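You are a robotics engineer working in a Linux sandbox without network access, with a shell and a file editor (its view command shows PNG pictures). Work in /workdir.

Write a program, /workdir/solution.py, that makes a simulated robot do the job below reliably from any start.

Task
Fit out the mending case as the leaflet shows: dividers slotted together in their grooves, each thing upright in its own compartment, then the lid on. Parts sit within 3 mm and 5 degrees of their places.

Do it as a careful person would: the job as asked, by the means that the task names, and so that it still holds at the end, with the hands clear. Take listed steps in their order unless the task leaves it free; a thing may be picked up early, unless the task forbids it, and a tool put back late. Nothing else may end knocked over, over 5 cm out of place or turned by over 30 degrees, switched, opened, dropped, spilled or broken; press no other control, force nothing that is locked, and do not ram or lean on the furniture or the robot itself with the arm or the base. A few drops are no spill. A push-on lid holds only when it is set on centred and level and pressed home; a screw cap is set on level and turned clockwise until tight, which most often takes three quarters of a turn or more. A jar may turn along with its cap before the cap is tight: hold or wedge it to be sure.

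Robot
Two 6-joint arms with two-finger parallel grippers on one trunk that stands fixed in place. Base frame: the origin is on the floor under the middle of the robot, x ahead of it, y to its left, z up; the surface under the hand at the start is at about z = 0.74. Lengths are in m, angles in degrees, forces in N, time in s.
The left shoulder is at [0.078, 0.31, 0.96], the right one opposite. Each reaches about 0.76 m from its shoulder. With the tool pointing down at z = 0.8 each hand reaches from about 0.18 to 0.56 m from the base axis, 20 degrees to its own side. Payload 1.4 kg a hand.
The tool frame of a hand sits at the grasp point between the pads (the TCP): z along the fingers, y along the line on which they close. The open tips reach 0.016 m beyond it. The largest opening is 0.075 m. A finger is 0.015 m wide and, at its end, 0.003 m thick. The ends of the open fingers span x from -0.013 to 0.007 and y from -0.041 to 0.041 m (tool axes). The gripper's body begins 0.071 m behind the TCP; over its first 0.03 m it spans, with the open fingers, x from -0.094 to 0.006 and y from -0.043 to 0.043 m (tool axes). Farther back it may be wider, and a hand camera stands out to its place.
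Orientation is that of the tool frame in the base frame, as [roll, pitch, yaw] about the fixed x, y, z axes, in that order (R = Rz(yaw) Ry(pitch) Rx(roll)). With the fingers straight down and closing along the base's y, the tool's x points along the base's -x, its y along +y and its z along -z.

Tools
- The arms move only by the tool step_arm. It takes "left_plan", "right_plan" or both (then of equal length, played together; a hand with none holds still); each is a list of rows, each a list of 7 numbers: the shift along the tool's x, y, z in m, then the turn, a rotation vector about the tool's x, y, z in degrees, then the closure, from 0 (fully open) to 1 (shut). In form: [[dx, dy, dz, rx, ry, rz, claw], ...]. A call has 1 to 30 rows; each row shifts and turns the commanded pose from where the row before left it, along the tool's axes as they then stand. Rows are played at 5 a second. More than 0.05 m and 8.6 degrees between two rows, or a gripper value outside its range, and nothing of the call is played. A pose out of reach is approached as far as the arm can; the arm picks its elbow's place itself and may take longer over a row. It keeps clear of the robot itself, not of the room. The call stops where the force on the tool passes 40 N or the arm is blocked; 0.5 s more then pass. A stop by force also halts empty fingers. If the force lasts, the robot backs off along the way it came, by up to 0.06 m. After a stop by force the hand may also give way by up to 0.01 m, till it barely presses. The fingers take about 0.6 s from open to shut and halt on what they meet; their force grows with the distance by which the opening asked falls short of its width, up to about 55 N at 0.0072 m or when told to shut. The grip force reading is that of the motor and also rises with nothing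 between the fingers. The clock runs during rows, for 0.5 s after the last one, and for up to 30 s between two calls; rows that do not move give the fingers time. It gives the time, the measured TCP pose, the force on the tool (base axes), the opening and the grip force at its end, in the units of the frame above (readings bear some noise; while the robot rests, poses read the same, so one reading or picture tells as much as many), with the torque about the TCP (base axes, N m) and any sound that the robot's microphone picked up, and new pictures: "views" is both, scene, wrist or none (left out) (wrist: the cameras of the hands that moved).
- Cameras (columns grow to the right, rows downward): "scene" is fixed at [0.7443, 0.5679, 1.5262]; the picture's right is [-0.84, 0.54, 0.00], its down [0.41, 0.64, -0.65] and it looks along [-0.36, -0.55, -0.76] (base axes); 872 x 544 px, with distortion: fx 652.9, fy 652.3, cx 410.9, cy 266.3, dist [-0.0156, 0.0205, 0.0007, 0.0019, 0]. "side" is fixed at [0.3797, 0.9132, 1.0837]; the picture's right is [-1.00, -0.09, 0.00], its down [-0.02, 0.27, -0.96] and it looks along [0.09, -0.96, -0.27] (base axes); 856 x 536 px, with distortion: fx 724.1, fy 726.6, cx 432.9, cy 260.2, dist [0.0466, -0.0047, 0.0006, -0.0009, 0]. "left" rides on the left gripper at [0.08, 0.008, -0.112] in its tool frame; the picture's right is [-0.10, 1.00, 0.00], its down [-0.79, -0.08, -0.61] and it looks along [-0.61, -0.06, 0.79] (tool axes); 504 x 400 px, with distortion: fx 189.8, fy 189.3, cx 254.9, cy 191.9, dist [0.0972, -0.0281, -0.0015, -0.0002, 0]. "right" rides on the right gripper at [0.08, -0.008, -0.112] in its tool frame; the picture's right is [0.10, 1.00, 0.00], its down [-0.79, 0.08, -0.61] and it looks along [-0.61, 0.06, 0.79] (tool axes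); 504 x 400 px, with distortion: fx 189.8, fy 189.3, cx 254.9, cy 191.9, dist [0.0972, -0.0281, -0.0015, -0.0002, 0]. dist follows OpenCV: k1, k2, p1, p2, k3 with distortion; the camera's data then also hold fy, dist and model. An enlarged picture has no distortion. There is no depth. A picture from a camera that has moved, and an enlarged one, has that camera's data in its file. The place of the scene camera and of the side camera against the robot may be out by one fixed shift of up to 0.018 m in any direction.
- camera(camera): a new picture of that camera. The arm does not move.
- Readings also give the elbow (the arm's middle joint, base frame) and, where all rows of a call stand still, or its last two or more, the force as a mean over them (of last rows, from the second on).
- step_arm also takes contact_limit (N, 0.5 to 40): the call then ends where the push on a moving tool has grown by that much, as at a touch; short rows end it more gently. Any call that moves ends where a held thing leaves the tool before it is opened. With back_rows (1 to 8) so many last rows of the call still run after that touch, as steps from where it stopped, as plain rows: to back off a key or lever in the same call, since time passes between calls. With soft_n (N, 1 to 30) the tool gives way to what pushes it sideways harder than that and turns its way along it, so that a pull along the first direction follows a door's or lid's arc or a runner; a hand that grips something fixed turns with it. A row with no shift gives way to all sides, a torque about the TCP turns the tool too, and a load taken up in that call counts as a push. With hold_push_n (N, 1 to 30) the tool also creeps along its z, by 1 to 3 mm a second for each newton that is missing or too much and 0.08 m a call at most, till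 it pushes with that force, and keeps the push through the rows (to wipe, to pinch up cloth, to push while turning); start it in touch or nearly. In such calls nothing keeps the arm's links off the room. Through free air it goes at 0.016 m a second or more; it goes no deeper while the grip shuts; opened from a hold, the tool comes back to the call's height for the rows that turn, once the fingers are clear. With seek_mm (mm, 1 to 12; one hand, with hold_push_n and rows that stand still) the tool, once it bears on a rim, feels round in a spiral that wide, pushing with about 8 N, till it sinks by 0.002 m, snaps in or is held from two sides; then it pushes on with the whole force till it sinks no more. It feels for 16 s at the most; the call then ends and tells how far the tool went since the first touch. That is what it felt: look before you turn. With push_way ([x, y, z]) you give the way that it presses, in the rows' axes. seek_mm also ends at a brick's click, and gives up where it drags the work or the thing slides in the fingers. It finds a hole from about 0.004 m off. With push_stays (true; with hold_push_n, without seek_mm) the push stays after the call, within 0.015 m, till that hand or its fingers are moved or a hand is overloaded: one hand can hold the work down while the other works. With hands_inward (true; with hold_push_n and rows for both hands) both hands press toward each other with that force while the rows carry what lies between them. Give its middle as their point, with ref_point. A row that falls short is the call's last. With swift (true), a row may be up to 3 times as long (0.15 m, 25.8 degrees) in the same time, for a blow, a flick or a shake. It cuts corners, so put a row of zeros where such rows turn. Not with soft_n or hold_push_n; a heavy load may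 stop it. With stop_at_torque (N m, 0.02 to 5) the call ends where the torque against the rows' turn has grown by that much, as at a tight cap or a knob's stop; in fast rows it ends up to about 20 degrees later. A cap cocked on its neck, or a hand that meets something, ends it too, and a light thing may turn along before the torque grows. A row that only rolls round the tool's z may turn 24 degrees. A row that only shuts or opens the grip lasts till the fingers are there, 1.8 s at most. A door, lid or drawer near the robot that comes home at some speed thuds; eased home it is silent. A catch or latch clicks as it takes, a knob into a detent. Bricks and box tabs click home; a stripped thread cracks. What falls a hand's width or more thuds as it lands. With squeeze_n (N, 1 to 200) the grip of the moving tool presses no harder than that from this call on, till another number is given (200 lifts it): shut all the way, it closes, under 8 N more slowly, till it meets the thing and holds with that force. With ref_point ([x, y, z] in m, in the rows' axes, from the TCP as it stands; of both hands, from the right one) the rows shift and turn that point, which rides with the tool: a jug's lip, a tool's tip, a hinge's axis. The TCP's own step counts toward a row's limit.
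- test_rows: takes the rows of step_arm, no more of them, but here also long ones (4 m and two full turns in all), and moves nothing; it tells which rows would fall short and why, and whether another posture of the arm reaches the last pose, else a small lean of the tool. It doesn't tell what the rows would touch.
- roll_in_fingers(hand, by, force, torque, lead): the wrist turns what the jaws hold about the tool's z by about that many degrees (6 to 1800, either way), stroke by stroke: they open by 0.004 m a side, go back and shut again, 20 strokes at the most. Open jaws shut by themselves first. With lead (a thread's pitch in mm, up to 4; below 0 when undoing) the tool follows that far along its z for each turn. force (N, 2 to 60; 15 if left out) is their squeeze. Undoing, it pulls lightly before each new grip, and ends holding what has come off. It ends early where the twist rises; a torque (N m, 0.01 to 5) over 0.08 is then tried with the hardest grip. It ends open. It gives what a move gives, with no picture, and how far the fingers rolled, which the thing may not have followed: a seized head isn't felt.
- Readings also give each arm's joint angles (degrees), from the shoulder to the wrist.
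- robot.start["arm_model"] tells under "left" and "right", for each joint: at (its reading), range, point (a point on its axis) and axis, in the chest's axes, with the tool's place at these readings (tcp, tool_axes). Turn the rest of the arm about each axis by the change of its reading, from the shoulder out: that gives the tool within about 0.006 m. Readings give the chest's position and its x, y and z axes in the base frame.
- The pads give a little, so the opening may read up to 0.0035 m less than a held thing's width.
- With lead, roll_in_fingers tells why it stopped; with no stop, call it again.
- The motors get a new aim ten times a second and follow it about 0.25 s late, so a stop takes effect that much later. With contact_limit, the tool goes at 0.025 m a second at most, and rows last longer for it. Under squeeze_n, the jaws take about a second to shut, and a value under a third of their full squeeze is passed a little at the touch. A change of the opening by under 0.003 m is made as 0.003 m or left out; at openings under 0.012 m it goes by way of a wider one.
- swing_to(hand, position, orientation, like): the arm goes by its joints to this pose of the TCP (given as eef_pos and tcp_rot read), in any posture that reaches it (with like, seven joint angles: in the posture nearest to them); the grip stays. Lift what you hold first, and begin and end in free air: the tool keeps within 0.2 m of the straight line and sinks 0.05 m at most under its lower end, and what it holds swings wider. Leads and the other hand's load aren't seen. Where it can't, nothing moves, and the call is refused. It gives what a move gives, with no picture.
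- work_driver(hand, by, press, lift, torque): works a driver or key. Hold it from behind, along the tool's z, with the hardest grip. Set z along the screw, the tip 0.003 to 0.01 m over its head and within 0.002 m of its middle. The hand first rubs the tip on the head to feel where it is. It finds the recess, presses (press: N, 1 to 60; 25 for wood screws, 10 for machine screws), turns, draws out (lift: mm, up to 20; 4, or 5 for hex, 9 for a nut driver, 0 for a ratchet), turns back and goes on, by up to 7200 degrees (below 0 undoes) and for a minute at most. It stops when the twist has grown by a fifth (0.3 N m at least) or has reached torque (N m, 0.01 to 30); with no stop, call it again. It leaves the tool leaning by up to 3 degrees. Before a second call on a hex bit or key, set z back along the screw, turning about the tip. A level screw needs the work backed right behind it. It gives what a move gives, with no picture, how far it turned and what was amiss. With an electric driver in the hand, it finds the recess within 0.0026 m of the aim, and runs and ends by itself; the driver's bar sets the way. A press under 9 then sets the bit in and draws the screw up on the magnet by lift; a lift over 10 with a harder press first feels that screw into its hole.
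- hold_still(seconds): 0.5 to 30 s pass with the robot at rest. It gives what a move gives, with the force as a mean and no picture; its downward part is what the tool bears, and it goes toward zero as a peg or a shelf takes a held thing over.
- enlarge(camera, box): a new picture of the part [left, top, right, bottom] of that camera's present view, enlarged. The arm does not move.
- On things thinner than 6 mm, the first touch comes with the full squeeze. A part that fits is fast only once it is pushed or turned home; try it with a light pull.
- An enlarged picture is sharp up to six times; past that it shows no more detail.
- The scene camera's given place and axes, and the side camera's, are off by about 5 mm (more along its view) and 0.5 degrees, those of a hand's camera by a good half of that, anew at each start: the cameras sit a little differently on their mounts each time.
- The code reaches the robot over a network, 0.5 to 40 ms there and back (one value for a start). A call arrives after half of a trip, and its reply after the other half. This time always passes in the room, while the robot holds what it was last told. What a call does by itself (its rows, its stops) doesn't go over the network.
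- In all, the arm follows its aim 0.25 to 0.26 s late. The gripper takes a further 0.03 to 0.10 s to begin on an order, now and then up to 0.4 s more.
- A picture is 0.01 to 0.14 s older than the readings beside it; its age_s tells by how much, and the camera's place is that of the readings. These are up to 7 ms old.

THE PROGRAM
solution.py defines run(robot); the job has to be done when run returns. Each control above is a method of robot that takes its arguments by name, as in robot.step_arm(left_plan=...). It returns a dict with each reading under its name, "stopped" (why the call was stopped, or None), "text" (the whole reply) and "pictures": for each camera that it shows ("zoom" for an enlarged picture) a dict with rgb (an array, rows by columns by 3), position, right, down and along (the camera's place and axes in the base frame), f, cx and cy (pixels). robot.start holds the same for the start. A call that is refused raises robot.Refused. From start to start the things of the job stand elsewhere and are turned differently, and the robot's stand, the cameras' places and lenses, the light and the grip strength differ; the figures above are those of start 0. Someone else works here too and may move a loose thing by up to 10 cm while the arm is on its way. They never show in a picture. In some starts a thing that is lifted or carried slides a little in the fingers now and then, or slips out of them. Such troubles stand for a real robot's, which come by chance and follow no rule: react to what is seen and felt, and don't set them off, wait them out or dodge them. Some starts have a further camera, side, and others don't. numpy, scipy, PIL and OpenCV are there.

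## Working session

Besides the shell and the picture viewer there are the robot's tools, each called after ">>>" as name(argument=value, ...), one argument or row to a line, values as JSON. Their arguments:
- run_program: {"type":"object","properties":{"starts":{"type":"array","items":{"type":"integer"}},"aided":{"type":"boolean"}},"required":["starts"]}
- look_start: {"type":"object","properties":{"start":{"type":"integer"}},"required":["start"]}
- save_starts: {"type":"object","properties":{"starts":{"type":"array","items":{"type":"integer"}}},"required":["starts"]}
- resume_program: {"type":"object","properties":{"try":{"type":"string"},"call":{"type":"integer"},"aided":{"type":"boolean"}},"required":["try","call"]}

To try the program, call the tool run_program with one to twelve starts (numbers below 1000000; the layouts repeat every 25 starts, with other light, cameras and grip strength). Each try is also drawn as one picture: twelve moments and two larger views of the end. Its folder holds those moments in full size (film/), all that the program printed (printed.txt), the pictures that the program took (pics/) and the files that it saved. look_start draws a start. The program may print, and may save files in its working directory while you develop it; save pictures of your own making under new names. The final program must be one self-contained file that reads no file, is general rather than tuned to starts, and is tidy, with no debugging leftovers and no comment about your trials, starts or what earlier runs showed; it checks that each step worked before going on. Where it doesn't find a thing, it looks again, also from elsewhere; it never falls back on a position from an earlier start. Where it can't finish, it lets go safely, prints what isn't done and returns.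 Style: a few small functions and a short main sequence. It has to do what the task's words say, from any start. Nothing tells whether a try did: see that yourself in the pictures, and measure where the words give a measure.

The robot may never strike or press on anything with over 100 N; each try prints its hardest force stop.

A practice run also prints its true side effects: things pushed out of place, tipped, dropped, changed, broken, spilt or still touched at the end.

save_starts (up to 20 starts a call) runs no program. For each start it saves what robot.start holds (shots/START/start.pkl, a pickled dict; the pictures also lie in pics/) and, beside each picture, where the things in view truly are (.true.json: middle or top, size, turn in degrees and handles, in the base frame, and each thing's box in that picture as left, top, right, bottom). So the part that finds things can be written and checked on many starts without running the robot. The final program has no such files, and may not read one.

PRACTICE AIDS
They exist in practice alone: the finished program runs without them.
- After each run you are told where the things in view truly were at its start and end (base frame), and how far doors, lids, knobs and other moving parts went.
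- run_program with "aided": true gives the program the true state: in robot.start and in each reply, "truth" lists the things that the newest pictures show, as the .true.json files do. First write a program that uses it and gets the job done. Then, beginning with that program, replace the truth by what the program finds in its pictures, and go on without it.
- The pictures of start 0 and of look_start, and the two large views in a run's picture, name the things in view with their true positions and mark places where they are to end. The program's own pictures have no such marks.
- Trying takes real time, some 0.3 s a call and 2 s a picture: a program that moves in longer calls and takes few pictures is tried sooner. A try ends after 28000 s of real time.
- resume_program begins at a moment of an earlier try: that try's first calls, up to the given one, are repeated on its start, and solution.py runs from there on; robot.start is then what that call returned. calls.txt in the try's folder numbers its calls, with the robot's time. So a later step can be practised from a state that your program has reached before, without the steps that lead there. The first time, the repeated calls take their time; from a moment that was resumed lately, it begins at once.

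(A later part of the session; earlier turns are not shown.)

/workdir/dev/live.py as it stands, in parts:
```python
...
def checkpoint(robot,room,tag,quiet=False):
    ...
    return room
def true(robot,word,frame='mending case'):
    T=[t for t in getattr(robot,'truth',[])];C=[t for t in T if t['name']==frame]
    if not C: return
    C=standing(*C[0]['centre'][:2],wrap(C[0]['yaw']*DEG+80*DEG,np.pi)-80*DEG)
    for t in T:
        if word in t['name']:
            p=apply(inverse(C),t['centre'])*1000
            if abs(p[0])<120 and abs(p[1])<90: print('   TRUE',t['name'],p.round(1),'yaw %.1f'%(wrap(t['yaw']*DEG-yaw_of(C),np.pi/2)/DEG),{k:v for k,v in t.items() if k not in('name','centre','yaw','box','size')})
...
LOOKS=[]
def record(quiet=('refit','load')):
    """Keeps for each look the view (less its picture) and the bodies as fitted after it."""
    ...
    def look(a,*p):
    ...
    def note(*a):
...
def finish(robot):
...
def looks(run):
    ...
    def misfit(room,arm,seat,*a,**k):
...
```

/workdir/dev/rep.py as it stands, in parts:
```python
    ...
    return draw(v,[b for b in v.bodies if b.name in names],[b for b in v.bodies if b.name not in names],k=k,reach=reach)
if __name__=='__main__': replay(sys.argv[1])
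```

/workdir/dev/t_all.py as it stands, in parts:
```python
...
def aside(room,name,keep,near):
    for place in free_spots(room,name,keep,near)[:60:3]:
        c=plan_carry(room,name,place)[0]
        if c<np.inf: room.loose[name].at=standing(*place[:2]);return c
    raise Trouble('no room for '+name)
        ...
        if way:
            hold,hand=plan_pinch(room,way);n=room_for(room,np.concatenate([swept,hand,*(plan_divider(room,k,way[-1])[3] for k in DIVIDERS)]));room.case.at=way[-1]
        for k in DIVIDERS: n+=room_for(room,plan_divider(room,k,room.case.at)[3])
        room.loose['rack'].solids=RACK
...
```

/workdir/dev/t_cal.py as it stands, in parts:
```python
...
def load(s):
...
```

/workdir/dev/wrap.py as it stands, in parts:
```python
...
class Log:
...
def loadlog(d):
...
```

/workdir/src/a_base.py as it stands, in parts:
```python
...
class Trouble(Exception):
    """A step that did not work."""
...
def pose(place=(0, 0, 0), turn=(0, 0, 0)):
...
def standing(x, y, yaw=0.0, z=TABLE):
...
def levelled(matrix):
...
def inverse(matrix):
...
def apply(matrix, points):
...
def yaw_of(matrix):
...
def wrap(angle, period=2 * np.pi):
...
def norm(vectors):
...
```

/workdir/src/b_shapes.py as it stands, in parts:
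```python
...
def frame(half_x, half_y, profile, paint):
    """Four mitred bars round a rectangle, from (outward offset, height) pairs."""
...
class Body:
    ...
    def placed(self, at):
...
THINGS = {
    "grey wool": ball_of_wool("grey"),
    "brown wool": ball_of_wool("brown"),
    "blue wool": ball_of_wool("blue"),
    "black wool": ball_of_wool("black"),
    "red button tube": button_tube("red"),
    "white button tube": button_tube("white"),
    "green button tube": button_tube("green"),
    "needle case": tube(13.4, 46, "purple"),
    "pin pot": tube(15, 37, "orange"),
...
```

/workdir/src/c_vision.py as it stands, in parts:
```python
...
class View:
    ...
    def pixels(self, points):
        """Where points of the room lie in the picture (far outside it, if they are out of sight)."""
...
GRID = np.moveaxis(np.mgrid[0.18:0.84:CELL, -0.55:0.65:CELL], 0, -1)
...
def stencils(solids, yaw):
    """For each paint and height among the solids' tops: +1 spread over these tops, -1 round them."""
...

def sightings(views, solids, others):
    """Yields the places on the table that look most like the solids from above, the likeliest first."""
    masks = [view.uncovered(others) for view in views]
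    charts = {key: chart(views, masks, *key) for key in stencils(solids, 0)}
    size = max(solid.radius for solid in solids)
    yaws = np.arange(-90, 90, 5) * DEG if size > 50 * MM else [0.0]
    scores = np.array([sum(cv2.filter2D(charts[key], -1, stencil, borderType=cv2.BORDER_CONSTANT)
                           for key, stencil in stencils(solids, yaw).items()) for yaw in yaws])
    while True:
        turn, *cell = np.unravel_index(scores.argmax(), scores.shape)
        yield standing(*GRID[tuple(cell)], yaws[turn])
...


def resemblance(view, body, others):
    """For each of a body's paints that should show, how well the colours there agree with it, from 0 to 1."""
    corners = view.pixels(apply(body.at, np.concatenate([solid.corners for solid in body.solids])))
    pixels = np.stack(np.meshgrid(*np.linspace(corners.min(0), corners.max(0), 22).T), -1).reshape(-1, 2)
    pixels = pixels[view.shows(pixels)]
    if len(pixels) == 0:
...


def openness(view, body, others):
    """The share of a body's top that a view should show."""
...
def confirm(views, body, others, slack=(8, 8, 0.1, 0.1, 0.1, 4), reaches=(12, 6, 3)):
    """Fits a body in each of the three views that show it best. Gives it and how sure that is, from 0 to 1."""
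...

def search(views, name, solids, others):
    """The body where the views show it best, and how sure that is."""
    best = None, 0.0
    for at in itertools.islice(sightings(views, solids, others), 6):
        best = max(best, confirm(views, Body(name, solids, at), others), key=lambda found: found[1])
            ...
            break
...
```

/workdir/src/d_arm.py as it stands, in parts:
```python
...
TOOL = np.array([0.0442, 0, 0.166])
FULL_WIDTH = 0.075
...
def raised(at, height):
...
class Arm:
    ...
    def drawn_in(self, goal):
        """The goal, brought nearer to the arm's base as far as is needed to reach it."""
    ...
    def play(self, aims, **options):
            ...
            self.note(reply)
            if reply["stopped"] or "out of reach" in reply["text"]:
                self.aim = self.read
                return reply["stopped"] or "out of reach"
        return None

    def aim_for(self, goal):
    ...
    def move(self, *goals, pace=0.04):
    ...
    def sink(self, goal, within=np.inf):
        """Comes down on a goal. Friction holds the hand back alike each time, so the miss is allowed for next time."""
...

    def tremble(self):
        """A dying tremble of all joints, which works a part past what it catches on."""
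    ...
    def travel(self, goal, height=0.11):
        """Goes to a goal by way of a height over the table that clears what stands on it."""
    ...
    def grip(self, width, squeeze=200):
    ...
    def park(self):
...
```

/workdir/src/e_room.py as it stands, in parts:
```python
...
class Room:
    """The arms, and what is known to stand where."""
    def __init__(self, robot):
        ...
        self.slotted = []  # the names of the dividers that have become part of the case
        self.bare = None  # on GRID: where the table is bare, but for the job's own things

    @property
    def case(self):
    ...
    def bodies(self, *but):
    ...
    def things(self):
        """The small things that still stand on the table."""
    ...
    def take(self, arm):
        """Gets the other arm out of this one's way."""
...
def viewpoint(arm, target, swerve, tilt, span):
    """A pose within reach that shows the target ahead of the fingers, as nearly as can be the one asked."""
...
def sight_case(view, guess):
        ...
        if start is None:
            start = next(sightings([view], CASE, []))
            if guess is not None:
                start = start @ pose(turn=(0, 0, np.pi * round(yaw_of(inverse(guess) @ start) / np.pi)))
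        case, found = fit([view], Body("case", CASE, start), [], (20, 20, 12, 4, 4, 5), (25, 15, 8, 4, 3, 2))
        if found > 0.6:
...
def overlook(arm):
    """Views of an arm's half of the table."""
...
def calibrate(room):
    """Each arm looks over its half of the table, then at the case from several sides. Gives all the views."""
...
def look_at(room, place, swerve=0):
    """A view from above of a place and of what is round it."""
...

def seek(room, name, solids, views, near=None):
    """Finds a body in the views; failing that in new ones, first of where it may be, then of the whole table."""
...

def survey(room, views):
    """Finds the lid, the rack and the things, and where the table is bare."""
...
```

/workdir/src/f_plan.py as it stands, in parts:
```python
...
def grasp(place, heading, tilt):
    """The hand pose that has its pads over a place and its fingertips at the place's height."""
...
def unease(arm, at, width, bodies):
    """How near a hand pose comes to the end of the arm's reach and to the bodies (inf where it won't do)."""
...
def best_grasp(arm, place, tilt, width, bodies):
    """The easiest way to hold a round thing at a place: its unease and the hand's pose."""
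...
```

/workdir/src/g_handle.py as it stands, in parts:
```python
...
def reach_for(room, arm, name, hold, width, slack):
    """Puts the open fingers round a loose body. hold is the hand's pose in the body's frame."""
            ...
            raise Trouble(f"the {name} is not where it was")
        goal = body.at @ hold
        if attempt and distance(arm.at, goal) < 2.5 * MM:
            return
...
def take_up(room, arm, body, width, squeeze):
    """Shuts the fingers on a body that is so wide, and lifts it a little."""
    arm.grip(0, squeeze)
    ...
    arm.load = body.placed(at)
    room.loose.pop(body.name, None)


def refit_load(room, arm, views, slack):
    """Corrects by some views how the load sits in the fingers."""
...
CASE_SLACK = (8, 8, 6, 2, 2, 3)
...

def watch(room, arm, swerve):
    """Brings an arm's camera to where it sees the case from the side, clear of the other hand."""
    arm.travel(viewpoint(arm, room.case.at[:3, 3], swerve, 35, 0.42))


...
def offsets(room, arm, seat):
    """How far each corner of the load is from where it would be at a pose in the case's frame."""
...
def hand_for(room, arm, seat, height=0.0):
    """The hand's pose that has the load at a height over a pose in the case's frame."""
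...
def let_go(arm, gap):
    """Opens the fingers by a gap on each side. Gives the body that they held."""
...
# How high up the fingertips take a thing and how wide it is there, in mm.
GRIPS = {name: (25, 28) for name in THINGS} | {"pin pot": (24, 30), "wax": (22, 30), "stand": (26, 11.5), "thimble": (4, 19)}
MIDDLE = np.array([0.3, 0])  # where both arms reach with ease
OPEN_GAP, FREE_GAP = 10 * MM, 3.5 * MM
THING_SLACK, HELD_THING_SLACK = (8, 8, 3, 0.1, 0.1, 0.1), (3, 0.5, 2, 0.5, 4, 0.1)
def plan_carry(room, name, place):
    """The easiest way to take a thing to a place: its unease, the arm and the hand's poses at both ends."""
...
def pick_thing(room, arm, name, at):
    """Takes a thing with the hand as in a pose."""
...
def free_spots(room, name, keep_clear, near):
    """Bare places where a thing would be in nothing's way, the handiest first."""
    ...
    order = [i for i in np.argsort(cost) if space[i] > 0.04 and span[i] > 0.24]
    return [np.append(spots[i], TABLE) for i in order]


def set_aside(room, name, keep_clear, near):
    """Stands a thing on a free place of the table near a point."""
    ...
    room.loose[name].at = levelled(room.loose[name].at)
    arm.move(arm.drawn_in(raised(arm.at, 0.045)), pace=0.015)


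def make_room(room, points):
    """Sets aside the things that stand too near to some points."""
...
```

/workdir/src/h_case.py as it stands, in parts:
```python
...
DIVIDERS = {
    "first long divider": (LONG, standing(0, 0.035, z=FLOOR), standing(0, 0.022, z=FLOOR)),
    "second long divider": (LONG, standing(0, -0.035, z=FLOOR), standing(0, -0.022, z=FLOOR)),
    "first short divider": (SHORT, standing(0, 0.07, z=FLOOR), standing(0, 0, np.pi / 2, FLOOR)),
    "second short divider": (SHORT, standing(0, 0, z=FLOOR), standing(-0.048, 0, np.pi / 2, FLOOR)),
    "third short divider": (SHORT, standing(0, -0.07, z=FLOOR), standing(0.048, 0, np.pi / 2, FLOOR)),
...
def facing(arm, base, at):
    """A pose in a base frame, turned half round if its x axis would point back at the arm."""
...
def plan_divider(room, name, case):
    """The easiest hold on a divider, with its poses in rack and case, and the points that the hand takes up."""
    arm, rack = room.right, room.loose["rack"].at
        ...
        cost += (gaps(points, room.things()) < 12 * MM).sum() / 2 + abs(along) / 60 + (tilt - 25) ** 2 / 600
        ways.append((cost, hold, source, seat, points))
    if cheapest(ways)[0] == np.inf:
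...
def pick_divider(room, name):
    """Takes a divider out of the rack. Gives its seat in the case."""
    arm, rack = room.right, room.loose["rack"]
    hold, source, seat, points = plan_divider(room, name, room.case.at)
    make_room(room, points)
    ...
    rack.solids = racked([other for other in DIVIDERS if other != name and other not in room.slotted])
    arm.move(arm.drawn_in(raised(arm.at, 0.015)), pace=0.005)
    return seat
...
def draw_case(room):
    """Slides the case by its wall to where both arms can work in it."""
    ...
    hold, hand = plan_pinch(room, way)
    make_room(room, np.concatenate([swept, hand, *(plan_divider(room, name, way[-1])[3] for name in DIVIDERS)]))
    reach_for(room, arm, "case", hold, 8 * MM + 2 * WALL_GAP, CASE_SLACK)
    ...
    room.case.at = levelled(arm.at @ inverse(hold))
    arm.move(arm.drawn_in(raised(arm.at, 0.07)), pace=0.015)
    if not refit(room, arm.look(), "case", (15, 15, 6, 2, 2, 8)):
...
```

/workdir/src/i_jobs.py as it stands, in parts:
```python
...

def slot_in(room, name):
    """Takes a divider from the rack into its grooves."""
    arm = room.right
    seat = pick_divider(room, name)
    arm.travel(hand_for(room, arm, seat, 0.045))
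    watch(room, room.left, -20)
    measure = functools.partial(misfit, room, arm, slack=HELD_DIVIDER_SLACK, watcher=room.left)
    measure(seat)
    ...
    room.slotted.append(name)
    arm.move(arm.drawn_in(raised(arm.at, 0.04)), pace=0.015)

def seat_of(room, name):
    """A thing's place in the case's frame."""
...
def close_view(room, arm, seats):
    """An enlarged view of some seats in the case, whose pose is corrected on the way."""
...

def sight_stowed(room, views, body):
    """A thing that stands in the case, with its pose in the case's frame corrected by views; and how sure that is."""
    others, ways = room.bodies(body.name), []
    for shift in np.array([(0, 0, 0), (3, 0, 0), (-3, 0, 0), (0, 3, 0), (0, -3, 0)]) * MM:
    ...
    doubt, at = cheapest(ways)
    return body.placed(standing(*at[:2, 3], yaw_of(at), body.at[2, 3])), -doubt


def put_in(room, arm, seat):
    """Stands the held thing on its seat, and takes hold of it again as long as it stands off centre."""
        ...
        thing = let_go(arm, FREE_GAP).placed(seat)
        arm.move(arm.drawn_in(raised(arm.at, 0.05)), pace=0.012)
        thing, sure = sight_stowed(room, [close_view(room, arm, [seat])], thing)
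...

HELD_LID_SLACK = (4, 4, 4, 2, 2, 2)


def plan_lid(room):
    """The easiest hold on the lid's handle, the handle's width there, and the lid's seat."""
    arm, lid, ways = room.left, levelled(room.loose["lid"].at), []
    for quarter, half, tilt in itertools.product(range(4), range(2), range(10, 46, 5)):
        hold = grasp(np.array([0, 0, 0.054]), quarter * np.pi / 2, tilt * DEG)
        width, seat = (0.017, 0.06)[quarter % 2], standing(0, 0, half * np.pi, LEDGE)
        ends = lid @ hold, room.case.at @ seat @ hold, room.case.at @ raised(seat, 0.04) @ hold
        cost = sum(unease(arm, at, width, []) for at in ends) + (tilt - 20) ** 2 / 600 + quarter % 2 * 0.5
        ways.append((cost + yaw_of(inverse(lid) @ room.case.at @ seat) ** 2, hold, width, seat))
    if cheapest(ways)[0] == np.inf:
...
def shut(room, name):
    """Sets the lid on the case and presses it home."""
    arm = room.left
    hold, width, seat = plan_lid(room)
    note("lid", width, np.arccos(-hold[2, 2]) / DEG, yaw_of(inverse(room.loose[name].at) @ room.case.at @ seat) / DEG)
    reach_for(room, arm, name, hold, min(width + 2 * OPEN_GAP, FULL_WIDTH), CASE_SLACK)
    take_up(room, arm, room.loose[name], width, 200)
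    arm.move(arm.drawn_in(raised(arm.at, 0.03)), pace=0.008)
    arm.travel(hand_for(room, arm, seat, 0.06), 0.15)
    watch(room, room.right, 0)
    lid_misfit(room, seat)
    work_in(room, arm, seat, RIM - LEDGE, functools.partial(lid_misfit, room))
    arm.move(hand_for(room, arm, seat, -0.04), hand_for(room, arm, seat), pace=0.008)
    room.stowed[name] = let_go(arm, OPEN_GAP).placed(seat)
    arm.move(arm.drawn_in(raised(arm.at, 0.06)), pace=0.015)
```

```bash
cd /workdir; cat > dev/an_stood.py <<'EOF'
from live import *
import re,lib,warnings
warnings.simplefilter('ignore')
KEY={'grey wool':'grey','brown wool':'brown','blue wool':'blue','black wool':'black','red button tube':'red','white button tube':'white','green button tube':'green','needle case':'needle','pin pot':'pin pot','wax':'beeswax','chalk':'chalk'}
def true_case(T,near):
    c=[t for t in T if t['name']=='mending case'][0];y=c['yaw']*DEG;y+=np.pi*round(wrap(near-y)/np.pi)
    D=[t for t in T if 'divider' in t['name'] and abs(t['centre'][2]-.757)<.002 and norm(np.subtract(t['centre'],c['centre']))<.06]
    return standing(*c['centre'][:2],y+np.mean([0]+[wrap(t['yaw']*DEG-y,np.pi/2) for t in D]))
if __name__=='__main__':
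  for run in sys.argv[1:]:
    S=looks(run);N=open(f'runs/{run}/notes.txt').read().split('\n')
    V=lambda l:np.array([float(x) for x in re.search(r' \[(.*?)\]',l)[1].split()])
    I=lambda x:int(re.match(r'\[(\d+)',x)[1])
    for j,l in enumerate(N):
        m=re.match(r'\[(\d+)\] stood (.*?) \[',l)
        if not m or m[2] not in KEY: continue
        n=m[2];v=S[I(l)-1];case=[b for b in v.bodies if b.name=='case'][0];h=(inverse(case.at)@v.hand.at)[:2,2];h/=norm(h)
        t=[t for t in v.truth if KEY[n] in t['name']]
        if not t: continue
        e=(apply(inverse(true_case(v.truth,yaw_of(case.at))),t[0]['centre'])-CELLS[n][:3,3])[:2]/MM;g=V(l)[:2]
        k=max(q for q in range(j) if ' load '+n in N[q]);u=S[I(N[k])];b=[b for b in u.bodies if b.name==n][0];c=[b for b in u.bodies if b.name=='case'][0]
        t=[t for t in u.truth if KEY[n] in t['name']][0];top=np.concatenate([s.corners for s in b.solids])[:,2].max()
        d=(apply(inverse(true_case(u.truth,yaw_of(case.at))),t['centre'])-apply(inverse(c.at)@b.at,(0,0,top/2)))/MM;up=(inverse(c.at)@b.at)[:2,2]
        print(run[9:],n[:6].ljust(6),v.arm[0],'est %5.1f %5.1f  true %5.1f %5.1f'%(g@h,np.cross(h,g),e@h,np.cross(h,e)),'| hover true-est %5.1f z %5.1f  lean est %4.1f true %s'%(d[:2]@h,d[2],up@h/DEG,t['tilt']) if j-k<4 else '')
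EOF
dev/py dev/an_stood.py 030_start14 030_start0 030_start1
```

```text
14 grey w l est  -0.2   0.1  true  -0.9  -0.1 | hover true-est   0.6 z   0.7  lean est -0.9 true 1
14 brown  l est  -0.2   0.4  true  -0.8  -0.0 | hover true-est  -0.8 z   0.7  lean est -1.3 true 0
14 blue w l est  -1.4   0.1  true  -1.7  -0.2 | hover true-est  -1.1 z   1.2  lean est -1.5 true 0
14 red bu l est   0.5  -1.1  true   0.6  -1.7 | hover true-est  -2.2 z   1.5  lean est  0.0 true 1
14 white  l est   1.1   0.6  true   0.4   0.4 | hover true-est  -0.6 z   0.6  lean est -1.0 true 0
14 green  r est  -3.6   0.9  true  -4.4   1.3 | hover true-est  -3.6 z   1.6  lean est -1.4 true 0
14 green  r est  -0.7   1.2  true  -1.6   1.8 
14 needle r est   0.3   0.5  true  -0.4   0.0 | hover true-est  -1.9 z   0.6  lean est -0.0 true 0
14 pin po l est   0.7   0.2  true   0.5  -0.7 | hover true-est  -0.5 z  -0.2  lean est -0.5 true 1
14 wax    l est  -1.1   0.3  true  -0.5   0.4 | hover true-est  -1.1 z   1.2  lean est -0.7 true 2
0 brown  l est   0.2  -0.8  true   0.4  -0.9 | hover true-est  -0.9 z   1.8  lean est -0.1 true 1
0 blue w l est  -3.9   1.0  true  -3.5   1.0 | hover true-est  -2.3 z   1.2  lean est -2.1 true 1
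0 blue w l est  -2.3   1.1  true  -1.3   1.5 
0 blue w l est   0.3   0.5  true   0.8   0.6 
0 red bu l est  -0.2   0.2  true   0.0   0.0 | hover true-est  -0.3 z   0.9  lean est -1.7 true 1
0 white  l est   0.4   0.0  true   1.0   0.2 | hover true-est  -0.1 z   1.1  lean est -1.3 true 0
0 green  l est  -1.0   0.1  true  -1.0  -0.1 | hover true-est  -2.1 z   1.8  lean est -0.9 true 1
0 needle r est  -0.9   0.1  true  -0.7  -0.7 | hover true-est  -1.1 z   1.1  lean est  0.3 true 1
0 pin po l est   0.4  -1.3  true   0.8  -1.8 | hover true-est   0.2 z  -0.1  lean est  0.2 true 0
0 wax    l est  -0.2   1.0  true  -0.6   0.8 | hover true-est  -1.1 z   1.3  lean est  0.2 true 1
1 grey w l est  -0.4  -0.4  true  -0.8  -1.5 | hover true-est  -0.5 z   0.3  lean est -0.9 true 0
1 brown  l est  -1.3  -0.3  true  -2.6  -0.8 | hover true-est  -1.5 z   1.4  lean est -1.0 true 1
1 blue w l est  -3.2  -0.7  true  -3.1  -0.9 | hover true-est  -2.8 z   1.3  lean est -1.0 true 2
1 blue w l est   0.5   0.3  true  -0.0  -0.4 
1 black  r est  -3.6   1.1  true  -3.6   0.1 | hover true-est  -4.4 z   1.2  lean est -0.4 true 1
1 black  r est  -0.2   1.4  true  -0.1   0.9 
1 red bu l est  -0.6   0.6  true   0.7   0.3 | hover true-est   0.2 z   1.0  lean est -0.7 true 1
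1 white  l est   1.2   0.9  true   1.2   0.3 | hover true-est   0.7 z   0.8  lean est -1.2 true 1
1 green  r est  -1.9  -1.3  true  -2.1  -2.2 | hover true-est  -1.9 z   1.5  lean est -1.1 true 1
1 green  r est  -0.6   0.6  true  -0.2   0.1 
1 needle r est  -0.7  -1.0  true  -0.2  -1.1 | hover true-est  -0.3 z   1.4  lean est -0.0 true 0
1 pin po l est  -0.9  -1.5  true   0.0  -1.6 | hover true-est  -0.0 z   1.1  lean est  0.1 true 0
1 pin po l est  -1.1  -0.7  true  -0.2  -0.6 
1 wax    r est  -2.2  -0.0  true  -1.7  -0.6 | hover true-est  -0.7 z   1.1  lean est  0.1 true 0
1 wax    r est  -0.1  -0.1  true   1.1  -0.6 
```

```bash
cd /workdir; python3 - <<'EOF'
def sub(f,a,b,n=1):
    s=open(f).read();assert a in s,(f,a);open(f,'w').write(s.replace(a,b) if n==0 else s.replace(a,b,n))
sub('src/c_vision.py','''    corners = view.pixels(apply(body.at, np.concatenate([solid.corners for solid in body.solids])))
''','''    corners = view.pixels(apply(body.at, np.concatenate([solid.corners for solid in body.solids]))).clip(0, view.size)
''')
EOF
dev/py - <<'EOF'
from live import *
import re,lib,time
from collections import defaultdict
R=defaultdict(list);Z=defaultdict(list);t=time.time();cnt=0
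rng=np.random.default_rng(0)
for s in(14,0,1,2):
    S=looks(f'030_start{s}');N=open(f'runs/030_start{s}/notes.txt').read().split('\n');prev=None
    for l in N:
        m=re.match(r'\[(\d+)\] refit (.*?) \[',l)
        if not m: continue
        if m[2]!=prev and m[2]!='case':
            v=S[int(m[1])]
            if any(b.name in THINGS and b.at[2,3]>.8 for b in v.bodies): continue
            for b in v.bodies:
                if b.name in THINGS and b.at[2,3]<TABLE+.0045 and norm(b.at[:3,3]-v.at[:3,3])<.3:
                    o=[x for x in v.bodies if x is not b]
                    if openness(v,b,o)>.8:
                        R[b.name].append((round(confirm([v],b,o)[1],2),s,int(m[1])));cnt+=1
                        g=b.placed(pose(np.append(rng.choice([-1,1],2)*.03,0))@b.at)
                        if openness(v,g,o)>.8: Z[b.name].append(round(confirm([v],g,o)[1],2))
        prev=m[2]
print(cnt,time.time()-t)
for n in THINGS: print(n,len(R[n]),[(float(a),b,c) for a,b,c in sorted(R[n])[:3]],'absent:',[float(z) for z in sorted(Z[n])[-4:]])
EOF
```

```text
154 40.11786484718323
grey wool 3 [(0.81, 14, 99), (0.89, 1, 80), (0.91, 14, 18)] absent: [0.0, 0.0, 0.01]
brown wool 6 [(0.84, 2, 28), (0.85, 14, 104), (0.86, 2, 18)] absent: [0.0, 0.0, 0.01, 0.04]
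blue wool 9 [(0.29, 2, 28), (0.56, 1, 90), (0.58, 14, 30)] absent: [0.0, 0.0, 0.0, 0.0]
black wool 12 [(0.78, 2, 18), (0.8, 1, 97), (0.82, 1, 90)] absent: [0.0, 0.0, 0.01, 0.01]
red button tube 9 [(0.43, 14, 34), (0.46, 14, 24), (0.61, 14, 27)] absent: [0.0, 0.0, 0.0, 0.01]
white button tube 11 [(0.68, 14, 24), (0.72, 0, 243), (0.8, 14, 18)] absent: [0.09, 0.09, 0.11, 0.13]
green button tube 9 [(0.52, 1, 97), (0.56, 2, 34), (0.69, 0, 248)] absent: [0.0, 0.0, 0.0, 0.01]
needle case 14 [(0.25, 2, 18), (0.28, 14, 34), (0.54, 0, 39)] absent: [0.0, 0.0, 0.0, 0.01]
pin pot 11 [(0.64, 14, 177), (0.67, 14, 30), (0.68, 1, 80)] absent: [0.0, 0.0, 0.01, 0.12]
wax 17 [(0.47, 1, 137), (0.51, 0, 263), (0.63, 0, 253)] absent: [0.01, 0.03, 0.03, 0.07]
chalk 12 [(0.33, 1, 97), (0.45, 1, 144), (0.65, 14, 155)] absent: [0.0, 0.0, 0.04, 0.05]
stand 18 [(0.42, 1, 116), (0.43, 1, 97), (0.57, 2, 34)] absent: [0.01, 0.01, 0.02, 0.03]
thimble 23 [(0.34, 1, 97), (0.42, 1, 149), (0.43, 1, 144)] absent: [0.0, 0.0, 0.0, 0.0]
```

```bash
cd /workdir; python3 - <<'EOF'
def sub(f,a,b,n=1):
    s=open(f).read();assert a in s,(f,a);open(f,'w').write(s.replace(a,b) if n==0 else s.replace(a,b,n))
# vision: search round a yaw
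sub('src/c_vision.py','def sightings(views, solids, others):','def sightings(views, solids, others, yaw=0.0):')
sub('src/c_vision.py','yaws = np.arange(-90, 90, 5) * DEG if size > 50 * MM else [0.0]','yaws = yaw + np.arange(-90, 90, 5) * DEG if size > 50 * MM else [0.0]')
sub('src/c_vision.py','''for key, stencil in stencils(solids, yaw).items()) for yaw in yaws])''','''for key, stencil in stencils(solids, turn).items()) for turn in yaws])''')
sub('src/c_vision.py','def search(views, name, solids, others):','def search(views, name, solids, others, yaw=0.0):')
sub('src/c_vision.py','sightings(views, solids, others), 6)','sightings(views, solids, others, yaw), 6)')
# arm
sub('src/d_arm.py','''            if reply["stopped"] or "out of reach" in reply["text"]:
                self.aim = self.read
''','''            if reply["stopped"] or "out of reach" in reply["text"]:
                self.aim = self.read
                if "left the tool" in (reply["stopped"] or ""):
                    self.load = None
''')
sub('src/d_arm.py','''    def tremble(self):''','''    def rise(self, height, pace=0.015):
        self.move(self.drawn_in(raised(self.at, height)), pace=pace)

    def tremble(self):''')
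sub('src/g_handle.py','arm.move(arm.drawn_in(raised(arm.at, 0.045)), pace=0.015)','arm.rise(0.045)')
sub('src/h_case.py','arm.move(arm.drawn_in(raised(arm.at, 0.015)), pace=0.005)','arm.rise(0.015, 0.005)')
sub('src/h_case.py','arm.move(arm.drawn_in(raised(arm.at, 0.07)), pace=0.015)','arm.rise(0.07)')
sub('src/i_jobs.py','arm.move(arm.drawn_in(raised(arm.at, 0.04)), pace=0.015)','arm.rise(0.04)')
sub('src/i_jobs.py','arm.move(arm.drawn_in(raised(arm.at, 0.05)), pace=0.012)','arm.rise(0.05, 0.012)')
sub('src/i_jobs.py','arm.move(arm.drawn_in(raised(arm.at, 0.03)), pace=0.008)','arm.rise(0.03, 0.008)')
sub('src/i_jobs.py','arm.move(arm.drawn_in(raised(arm.at, 0.06)), pace=0.015)','arm.rise(0.06)')
# room
s=open('src/e_room.py').read();i=s.index('def seek(');j=s.index('def survey(')
s=s[:i]+'''def seek(room, name, solids, views):
    """Finds a body in the views; failing that in new ones, first of where it may be, then of the whole table."""
    last = room.loose.pop(name, None)
    for attempt in range(5):
        body, sure = search(views, name, solids, room.bodies(), yaw_of(last.at) if last else 0.0)
        note("seek", name, attempt, sure, body.at[:3, 3] if body else None)
        if sure > (0.3 if attempt < 4 else 0.2):
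            room.loose[name] = body
            return
        guess = last if last and sure < 0.08 else body
        if attempt < 3 and guess:
            views = views + [look_at(room, guess.at[:3, 3], (0, 40, -40)[attempt])]
        elif attempt < 4:
            views = [view for arm in room.arms for view in overlook(room.take(arm))]
    raise Trouble(f"the {name} was not found")


def in_place(room, view):
    """Tells whether the things that a view should show well stand where they are known to."""
    for thing in room.things():
        others = room.bodies(thing.name)
        if norm(thing.at[:3, 3] - view.at[:3, 3]) < 0.3 and openness(view, thing, others) > 0.8:
            if confirm([view], thing, others)[1] < 0.18:
                note("gone", thing.name)
                return False
    return True


'''+s[j:]
open('src/e_room.py','w').write(s)
sub('src/e_room.py','''        self.bare = None  # on GRID: where the table is bare, but for the job's own things
''','''        self.bare = None  # on GRID: where the table is bare, but for the job's own things
        self.fresh = False  # whether all this was looked at again during the present step
''')
sub('src/e_room.py','''            start = next(sightings([view], CASE, []))
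            if guess is not None:
                start = start @ pose(turn=(0, 0, np.pi * round(yaw_of(inverse(guess) @ start) / np.pi)))
''','''            start = next(sightings([view], CASE, [], yaw_of(guess)))
''')
# handling
sub('src/g_handle.py','''        goal = body.at @ hold
        if attempt and distance''','''        if not (attempt or room.fresh or in_place(room, view)):
            raise Trouble("something has been moved")
        goal = body.at @ hold
        if attempt and distance''')
sub('src/g_handle.py','''def watch(room, arm, swerve):
    """Brings an arm's camera to where it sees the case from the side, clear of the other hand."""
    arm.travel(viewpoint(arm, room.case.at[:3, 3], swerve, 35, 0.42))
''','''def watch(room, arm, worker):
    """Brings an arm's camera to where it sees the case from the side, well clear of the working arm's wrist."""
    spots = [viewpoint(arm, room.case.at[:3, 3], -arm.side * swerve, 35, 0.42) for swerve in (20, 35, 50, 65)]
    wrist = apply(worker.at, -TOOL)
    arm.travel(max(spots, key=lambda at: min(norm(apply(at, [(0, 0, 0), -TOOL / 2]) - wrist).min(), 0.17)))
''')
sub('src/g_handle.py','"stand": (26, 11.5)','"stand": (29.5, 11.5)')
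s=open('src/g_handle.py').read();i=s.index('def set_aside(');j=s.index('def make_room(')
s=s[:i]+'''def landing(room, arm, place):
    """The easiest pose for the held thing to stand in at a place, and its unease."""
    name = arm.load.name
    height, width = np.array(GRIPS[name]) * MM
    tilt = np.arccos(-arm.load.at[2, 2])
    cost, at = best_grasp(arm, place + (0, 0, height), tilt, width + 2 * FREE_GAP, room.bodies(name))
    return cost, standing(*place[:2], yaw_of(at) + np.pi, place[2])


def stand_down(room, arm, places):
    """Stands the held thing on the first of some places on the table that the arm reaches."""
    for place in places:
        cost, at = landing(room, arm, place)
        if cost < np.inf:
            break
    else:
        raise Trouble(f"there is no room for the {arm.load.name}")
    arm.travel(raised(at, 0.04) @ inverse(arm.load.at))
    refit_load(room, arm, [arm.look()], HELD_THING_SLACK)
    arm.sink(raised(at, -2 * MM) @ inverse(arm.load.at))
    thing = let_go(arm, OPEN_GAP)
    room.loose[thing.name] = thing.placed(levelled(thing.at))
    arm.rise(0.045)


def set_aside(room, name, keep_clear, near):
    """Moves a thing to a free place of the table near a point."""
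    for place in free_spots(room, name, keep_clear, near):
        cost, arm, first, _ = plan_carry(room, name, place)
        if cost < np.inf:
            note("aside", name, place, cost, arm.name)
            pick_thing(room, arm, name, first)
            return stand_down(room, arm, [place])
    raise Trouble(f"there is no room to set the {name} aside")


'''+s[j:]
s=s.replace("return [np.append(spots[i], TABLE) for i in order]","return [np.append(spots[i], TABLE) for i in order[:60:3]]")
open('src/g_handle.py','w').write(s)
# dividers
sub('src/h_case.py','''    """Takes a divider out of the rack. Gives its seat in the case."""''','''    """Takes a divider out of the rack."""''')
sub('src/h_case.py','''    hold, source, seat, points = plan_divider(room, name, room.case.at)''','''    hold, source, points = plan_divider(room, name, room.case.at)''')
sub('src/h_case.py','''    arm.rise(0.015, 0.005)
    return seat
''','''    arm.rise(0.015, 0.005)
''')
sub('src/h_case.py','ways.append((cost, hold, source, seat, points))','ways.append((cost, hold, source, points))')
sub('src/h_case.py','with its poses in rack and case, and','its pose in the rack, and')
sub('src/h_case.py','plan_divider(room, name, way[-1])[3]','plan_divider(room, name, way[-1])[2]')
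sub('src/i_jobs.py','''    seat = pick_divider(room, name)
    arm.travel(hand_for(room, arm, seat, 0.045))
    watch(room, room.left, -20)
''','''    if not arm.load:
        pick_divider(room, name)
    seat = facing(arm, room.case.at, DIVIDERS[name][2])
    room.take(arm).travel(hand_for(room, arm, seat, 0.045))
    watch(room, room.left, arm)
''')
s=open('src/i_jobs.py').read();i=s.index('def put_in(');j=s.index('HELD_LID_SLACK =')
s=s[:i]+'''def off_centre(room, name):
    return norm((room.stowed[name].at - seat_of(room, name))[:2, 3])


def put_in(room, arm):
    """Stands the held thing on its seat, and takes hold of it again as long as it stands off centre."""
    name, hold = arm.load.name, inverse(arm.load.at)
    seat = seat_of(room, name)
    heading = yaw_of(inverse(room.case.at) @ landing(room, arm, (room.case.at @ seat)[:3, 3])[1])
    seat = standing(*seat[:2, 3], heading, seat[2, 3])
    arm.travel(hand_for(room, arm, seat, 0.04))
    misfit(room, arm, seat, HELD_THING_SLACK)
    arm.load.at[:3, 3] += SHADE * (arm.eye - arm.load.at)[:3, 3]
    for attempt in range(5):
        arm.sink(hand_for(room, arm, seat, 4 * MM), 1.2 * MM)
        arm.move(hand_for(room, arm, seat, -2 * MM), pace=0.004)
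        if offsets(room, arm, seat)[:, 2].mean() > 7 * MM:
            raise Trouble(f"the {name} does not come down in its place")
        room.stowed[name] = let_go(arm, FREE_GAP).placed(seat)
        arm.rise(0.05, 0.012)
        sure = sight_stowed(room, [close_view(room, arm, [seat])], name)
        note("stood", name, (room.stowed[name].at - seat)[:3, 3] / MM, sure)
        if sure < 0.12:
            raise Trouble(f"the {name} does not stand in its place")
        if off_centre(room, name) < (1.6 + 0.2 * attempt) * MM:
            return
        take_again(room, arm, name, hold)
    raise Trouble(f"the {name} cannot be centred")


def take_again(room, arm, name, hold):
    """Takes hold of a thing that stands in the case. hold is the hand's pose in the thing's frame."""
    thing = room.stowed[name].placed(room.case.at @ room.stowed[name].at)
    arm.sink(thing.at @ hold, 1.2 * MM)
    take_up(room, arm, thing, GRIPS[name][1] * MM, 25)


def stow(room, name):
    """Takes a thing from the table to its place in the case, by way of the middle if one arm does not reach both."""
    place = (room.case.at @ seat_of(room, name))[:3, 3]
    if plan_carry(room, name, place)[0] > 8:
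        set_aside(room, name, np.zeros((0, 3)), MIDDLE)
    cost, arm, first, _ = plan_carry(room, name, place)
    if cost == np.inf:
        raise Trouble(f"the {name} is out of reach")
    note("stow", name, cost, arm.name, np.arccos(-first[2, 2]) / DEG)
    pick_thing(room, arm, name, first)
    put_in(room, arm)


def review(room):
    """Looks closely at the things in the case from both sides. Those that are not there count as stowed no longer."""
    views = []
    for arm in room.arms:
        room.take(arm).travel(viewpoint(arm, room.case.at[:3, 3], 0, 0, 0.22))
        for side in (-1, 1):
            view = close_view(room, arm, [standing(side * x, y) for x in (0.024, 0.072) for y in (-0.044, 0.044)])
            views.append((view, inverse(room.case.at) @ view.at, inverse(room.case.at) @ view.hand.at))
    for view, *poses in views:
        view.at, view.hand.at = room.case.at @ poses
    for name in list(room.stowed):
        sure = sight_stowed(room, [view for view, *_ in views], name)
        note("review", name, (room.stowed[name].at - seat_of(room, name))[:3, 3] / MM, sure)
        if sure < 0.12:
            del room.stowed[name]


'''+s[j:]
s=s.replace('''def sight_stowed(room, views, body):
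    """A thing that stands in the case, with its pose in the case's frame corrected by views; and how sure that is."""
    others, ways = room.bodies(body.name), []''','''def sight_stowed(room, views, name):
    """Corrects by some views where a thing stands in the case. Tells how sure that is."""
    body, others, ways = room.stowed[name], room.bodies(name), []''')
s=s.replace('''    return body.placed(standing(*at[:2, 3], yaw_of(at), body.at[2, 3])), -doubt''','''    body.at = standing(*at[:2, 3], yaw_of(at), body.at[2, 3])
    return -doubt''')
s=s.replace('''

def slot_in(''','''SHADE = 0.011  # in the fingers' shade a thing looks smaller, and so farther off, by this share


def slot_in(''')
s=s.replace('''    arm = room.left
    hold, width, seat = plan_lid(room)
    note("lid", width, np.arccos(-hold[2, 2]) / DEG, yaw_of(inverse(room.loose[name].at) @ room.case.at @ seat) / DEG)
    reach_for(room, arm, name, hold, min(width + 2 * OPEN_GAP, FULL_WIDTH), CASE_SLACK)
    take_up(room, arm, room.loose[name], width, 200)
    arm.rise(0.03, 0.008)
    arm.travel(hand_for(room, arm, seat, 0.06), 0.15)
    watch(room, room.right, 0)
''','''    arm = room.left
    if not arm.load:
        hold, width = plan_lid(room)
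        reach_for(room, arm, name, hold, min(width + 2 * OPEN_GAP, FULL_WIDTH), CASE_SLACK)
        take_up(room, arm, room.loose[name], width, 200)
        arm.rise(0.03, 0.008)
    seat = min(LID_SEATS, key=lambda seat: unease(arm, hand_for(room, arm, seat), arm.width, []))
    room.take(arm).travel(hand_for(room, arm, seat, 0.06), 0.15)
    watch(room, room.right, arm)
''')
s=s.replace('''HELD_LID_SLACK = (4, 4, 4, 2, 2, 2)''','''HELD_LID_SLACK = (4, 4, 4, 2, 2, 2)
LID_SEATS = standing(0, 0, 0, LEDGE), standing(0, 0, np.pi, LEDGE)''')
s=s.replace('''    """The easiest hold on the lid's handle, the handle's width there, and the lid's seat."""''','''    """The easiest hold on the lid's handle, and the handle's width there."""''')
s=s.replace('''    for quarter, half, tilt in itertools.product(range(4), range(2), range(10, 46, 5)):
        hold = grasp(np.array([0, 0, 0.054]), quarter * np.pi / 2, tilt * DEG)
        width, seat = (0.017, 0.06)[quarter % 2], standing(0, 0, half * np.pi, LEDGE)
''','''    for quarter, seat, tilt in itertools.product(range(4), LID_SEATS, range(10, 46, 5)):
        hold, width = grasp(np.array([0, 0, 0.054]), quarter * np.pi / 2, tilt * DEG), (0.017, 0.06)[quarter % 2]
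''')
s=s.replace("** 2, hold, width, seat))","** 2, hold, width))")
open('src/i_jobs.py','w').write(s)
sub('src/g_handle.py','''    room.loose.pop(body.name, None)
''','''    room.loose.pop(body.name, None)
    room.stowed.pop(body.name, None)
''')
sub('src/g_handle.py','so wide, and lifts it a little.','so wide.')
open('src/k_main.py','w').write('''

# ---------------------------------------------------------------- when something goes wrong

def back_off(room):
    """Empty fingers open, the hands rise, and a small thing that is still held is stood on the table."""
    for arm in room.arms:
        if arm.closure == 1 and not arm.load:
            arm.grip(max(arm.width + 2 * FREE_GAP, 0.02))
        if arm.at[2, 3] < TABLE + 0.1:
            arm.rise(0.05, 0.008)
    for arm in room.arms:
        if arm.load and arm.load.name in THINGS:
            stand_down(room, room.take(arm), free_spots(room, arm.load.name, np.zeros((0, 3)), arm.at[:2, 3]))


def take_stock(room):
    """Looks again at where everything is."""
    views = [view for arm in room.arms for view in overlook(room.take(arm))]
    for name, body in list(room.loose.items()):
        fitted, sure = confirm(views, body.placed(levelled(body.at)), room.bodies(name))
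        note("stock", name, (fitted.at - body.at)[:3, 3] / MM, sure)
        if sure > 0.3:
            body.at = fitted.at
        else:
            seek(room, name, body.solids, views)
    if room.stowed:
        review(room)
    for name, solids in {"lid": LID, **THINGS}.items():
        if name not in [body.name for body in room.bodies()]:
            seek(room, name, solids, views)
    room.fresh = True


# ---------------------------------------------------------------- the job

def next_step(room):
    """The first step of the leaflet that is still to do, and the part that it is about."""
    steps = [(slot_in, name) for name in DIVIDERS] + [(stow, name) for name in THINGS] + [(shut, "lid")]
    return next(((step, name) for step, name in steps if name not in [*room.slotted, *room.stowed]), (None, None))
''')
EOF
cat > solution.py <<'EOF'
import sys
sys.path.insert(0,'/workdir/dev')
from live import *
import lib
def run(robot):
    robot=Log(robot);record(('refit','load','side','landed','grip','stow','stood','aside','review','stock','seek'))
    try:
        room=Room(robot);survey(room,calibrate(room));checkpoint(robot,room,'survey',True);n=0;bad=0;drawn=False;reviewed=False
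        while bad<4:
            step,name=next_step(room);n+=1
            if not step: break
            try:
                if not drawn: draw_case(room);drawn=True
                elif name=='lid' and not reviewed: review(room);reviewed=True
                else: step(room,name)
                room.fresh=False;checkpoint(robot,room,f's{n}',True)
            except Trouble as e:
                bad+=1;print('TROUBLE',name,e,'look',len(LOOKS)-1);checkpoint(robot,room,f't{n}')
                back_off(room);take_stock(room)
        for a in room.arms: a.park()
    except Trouble as e: print('END',e)
    finally: finish(robot)
EOF
dev/py - <<'EOF'
from live import *
room=pickle.load(open('runs/030_start2/room_t4_0.pkl','rb'));a=room.left;w=apply(room.right.at,-TOOL)
for sw in(20,35,50,65):
    at=viewpoint(a,room.case.at[:3,3],-sw,35,.42);print(sw,at[:3,3],norm(apply(at,[(0,0,0),-TOOL/2])-w))
import glob
for f in glob.glob('runs/030_start*/room_s[1-5].pkl')[:0]: pass
from wrap import loadlog
for s in(14,0,1,2):
    room=pickle.load(open(f'runs/030_start{s}/room_survey.pkl','rb'));L=loadlog(f'runs/030_start{s}');D=[]
    for n,k,r in L:
        if n=='step_arm':
            for a in room.arms: a.note(r)
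        if n=='enlarge' and room.left.at[0,3]>.26 and room.right.at[1,3]>-.4 and abs(room.left.at[1,3])<.44: 
            x,y=room.arms if k['camera']=='left' else room.arms[::-1];D.append(round(norm(apply(x.at,[(0,0,0),-TOOL/2])-apply(y.at,-TOOL)).min(),2))
    print(s,sorted(set(map(float,D))))
EOF
```

```text
20 [0.28 0.25 0.97] [0.08 0.13]
35 [0.32 0.28 0.97] [0.11 0.15]
50 [0.37 0.3  0.97] [0.14 0.18]
65 [0.35 0.3  0.97] [0.13 0.17]
14 [0.11, 0.12, 0.16, 0.17, 0.21, 0.22, 0.23, 0.27, 0.28]
0 [0.11, 0.16, 0.17, 0.21, 0.22, 0.23, 0.24, 0.25, 0.28]
1 [0.11, 0.12, 0.16, 0.17, 0.21, 0.22, 0.23, 0.27, 0.28]
2 [0.15, 0.24, 0.26, 0.27]
```

```bash
cd /workdir; sed -i 's/wrist).min(), 0.17)))/wrist).min(), 0.14)))/' src/g_handle.py; sed -i 's/plan_divider(room,k,way\[-1\])\[3\]/plan_divider(room,k,way[-1])[2]/; s/plan_divider(room,k,room.case.at)\[3\]/plan_divider(room,k,room.case.at)[2]/; s/free_spots(room,name,keep,near)\[:60:3\]/free_spots(room,name,keep,near)/' dev/t_all.py; dev/py dev/t_all.py 2 | cut -c1-200; python3 -m pyflakes --version 2>/dev/null; cat src/[a-y]_*.py > /tmp/all.py; python3 -m pyflakes /tmp/all.py 2>&1 | grep -v "'note'" | head
```

```text
2 5 l20:0.5 l20:0.2 l20:0.2 l20:0.3 r30:0.5 l20:0.3 r20:0.1 l20:0.4 l45:2.3 l20:0.3 ? ? ? 16s
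python3.13: No module named pyflakes
```

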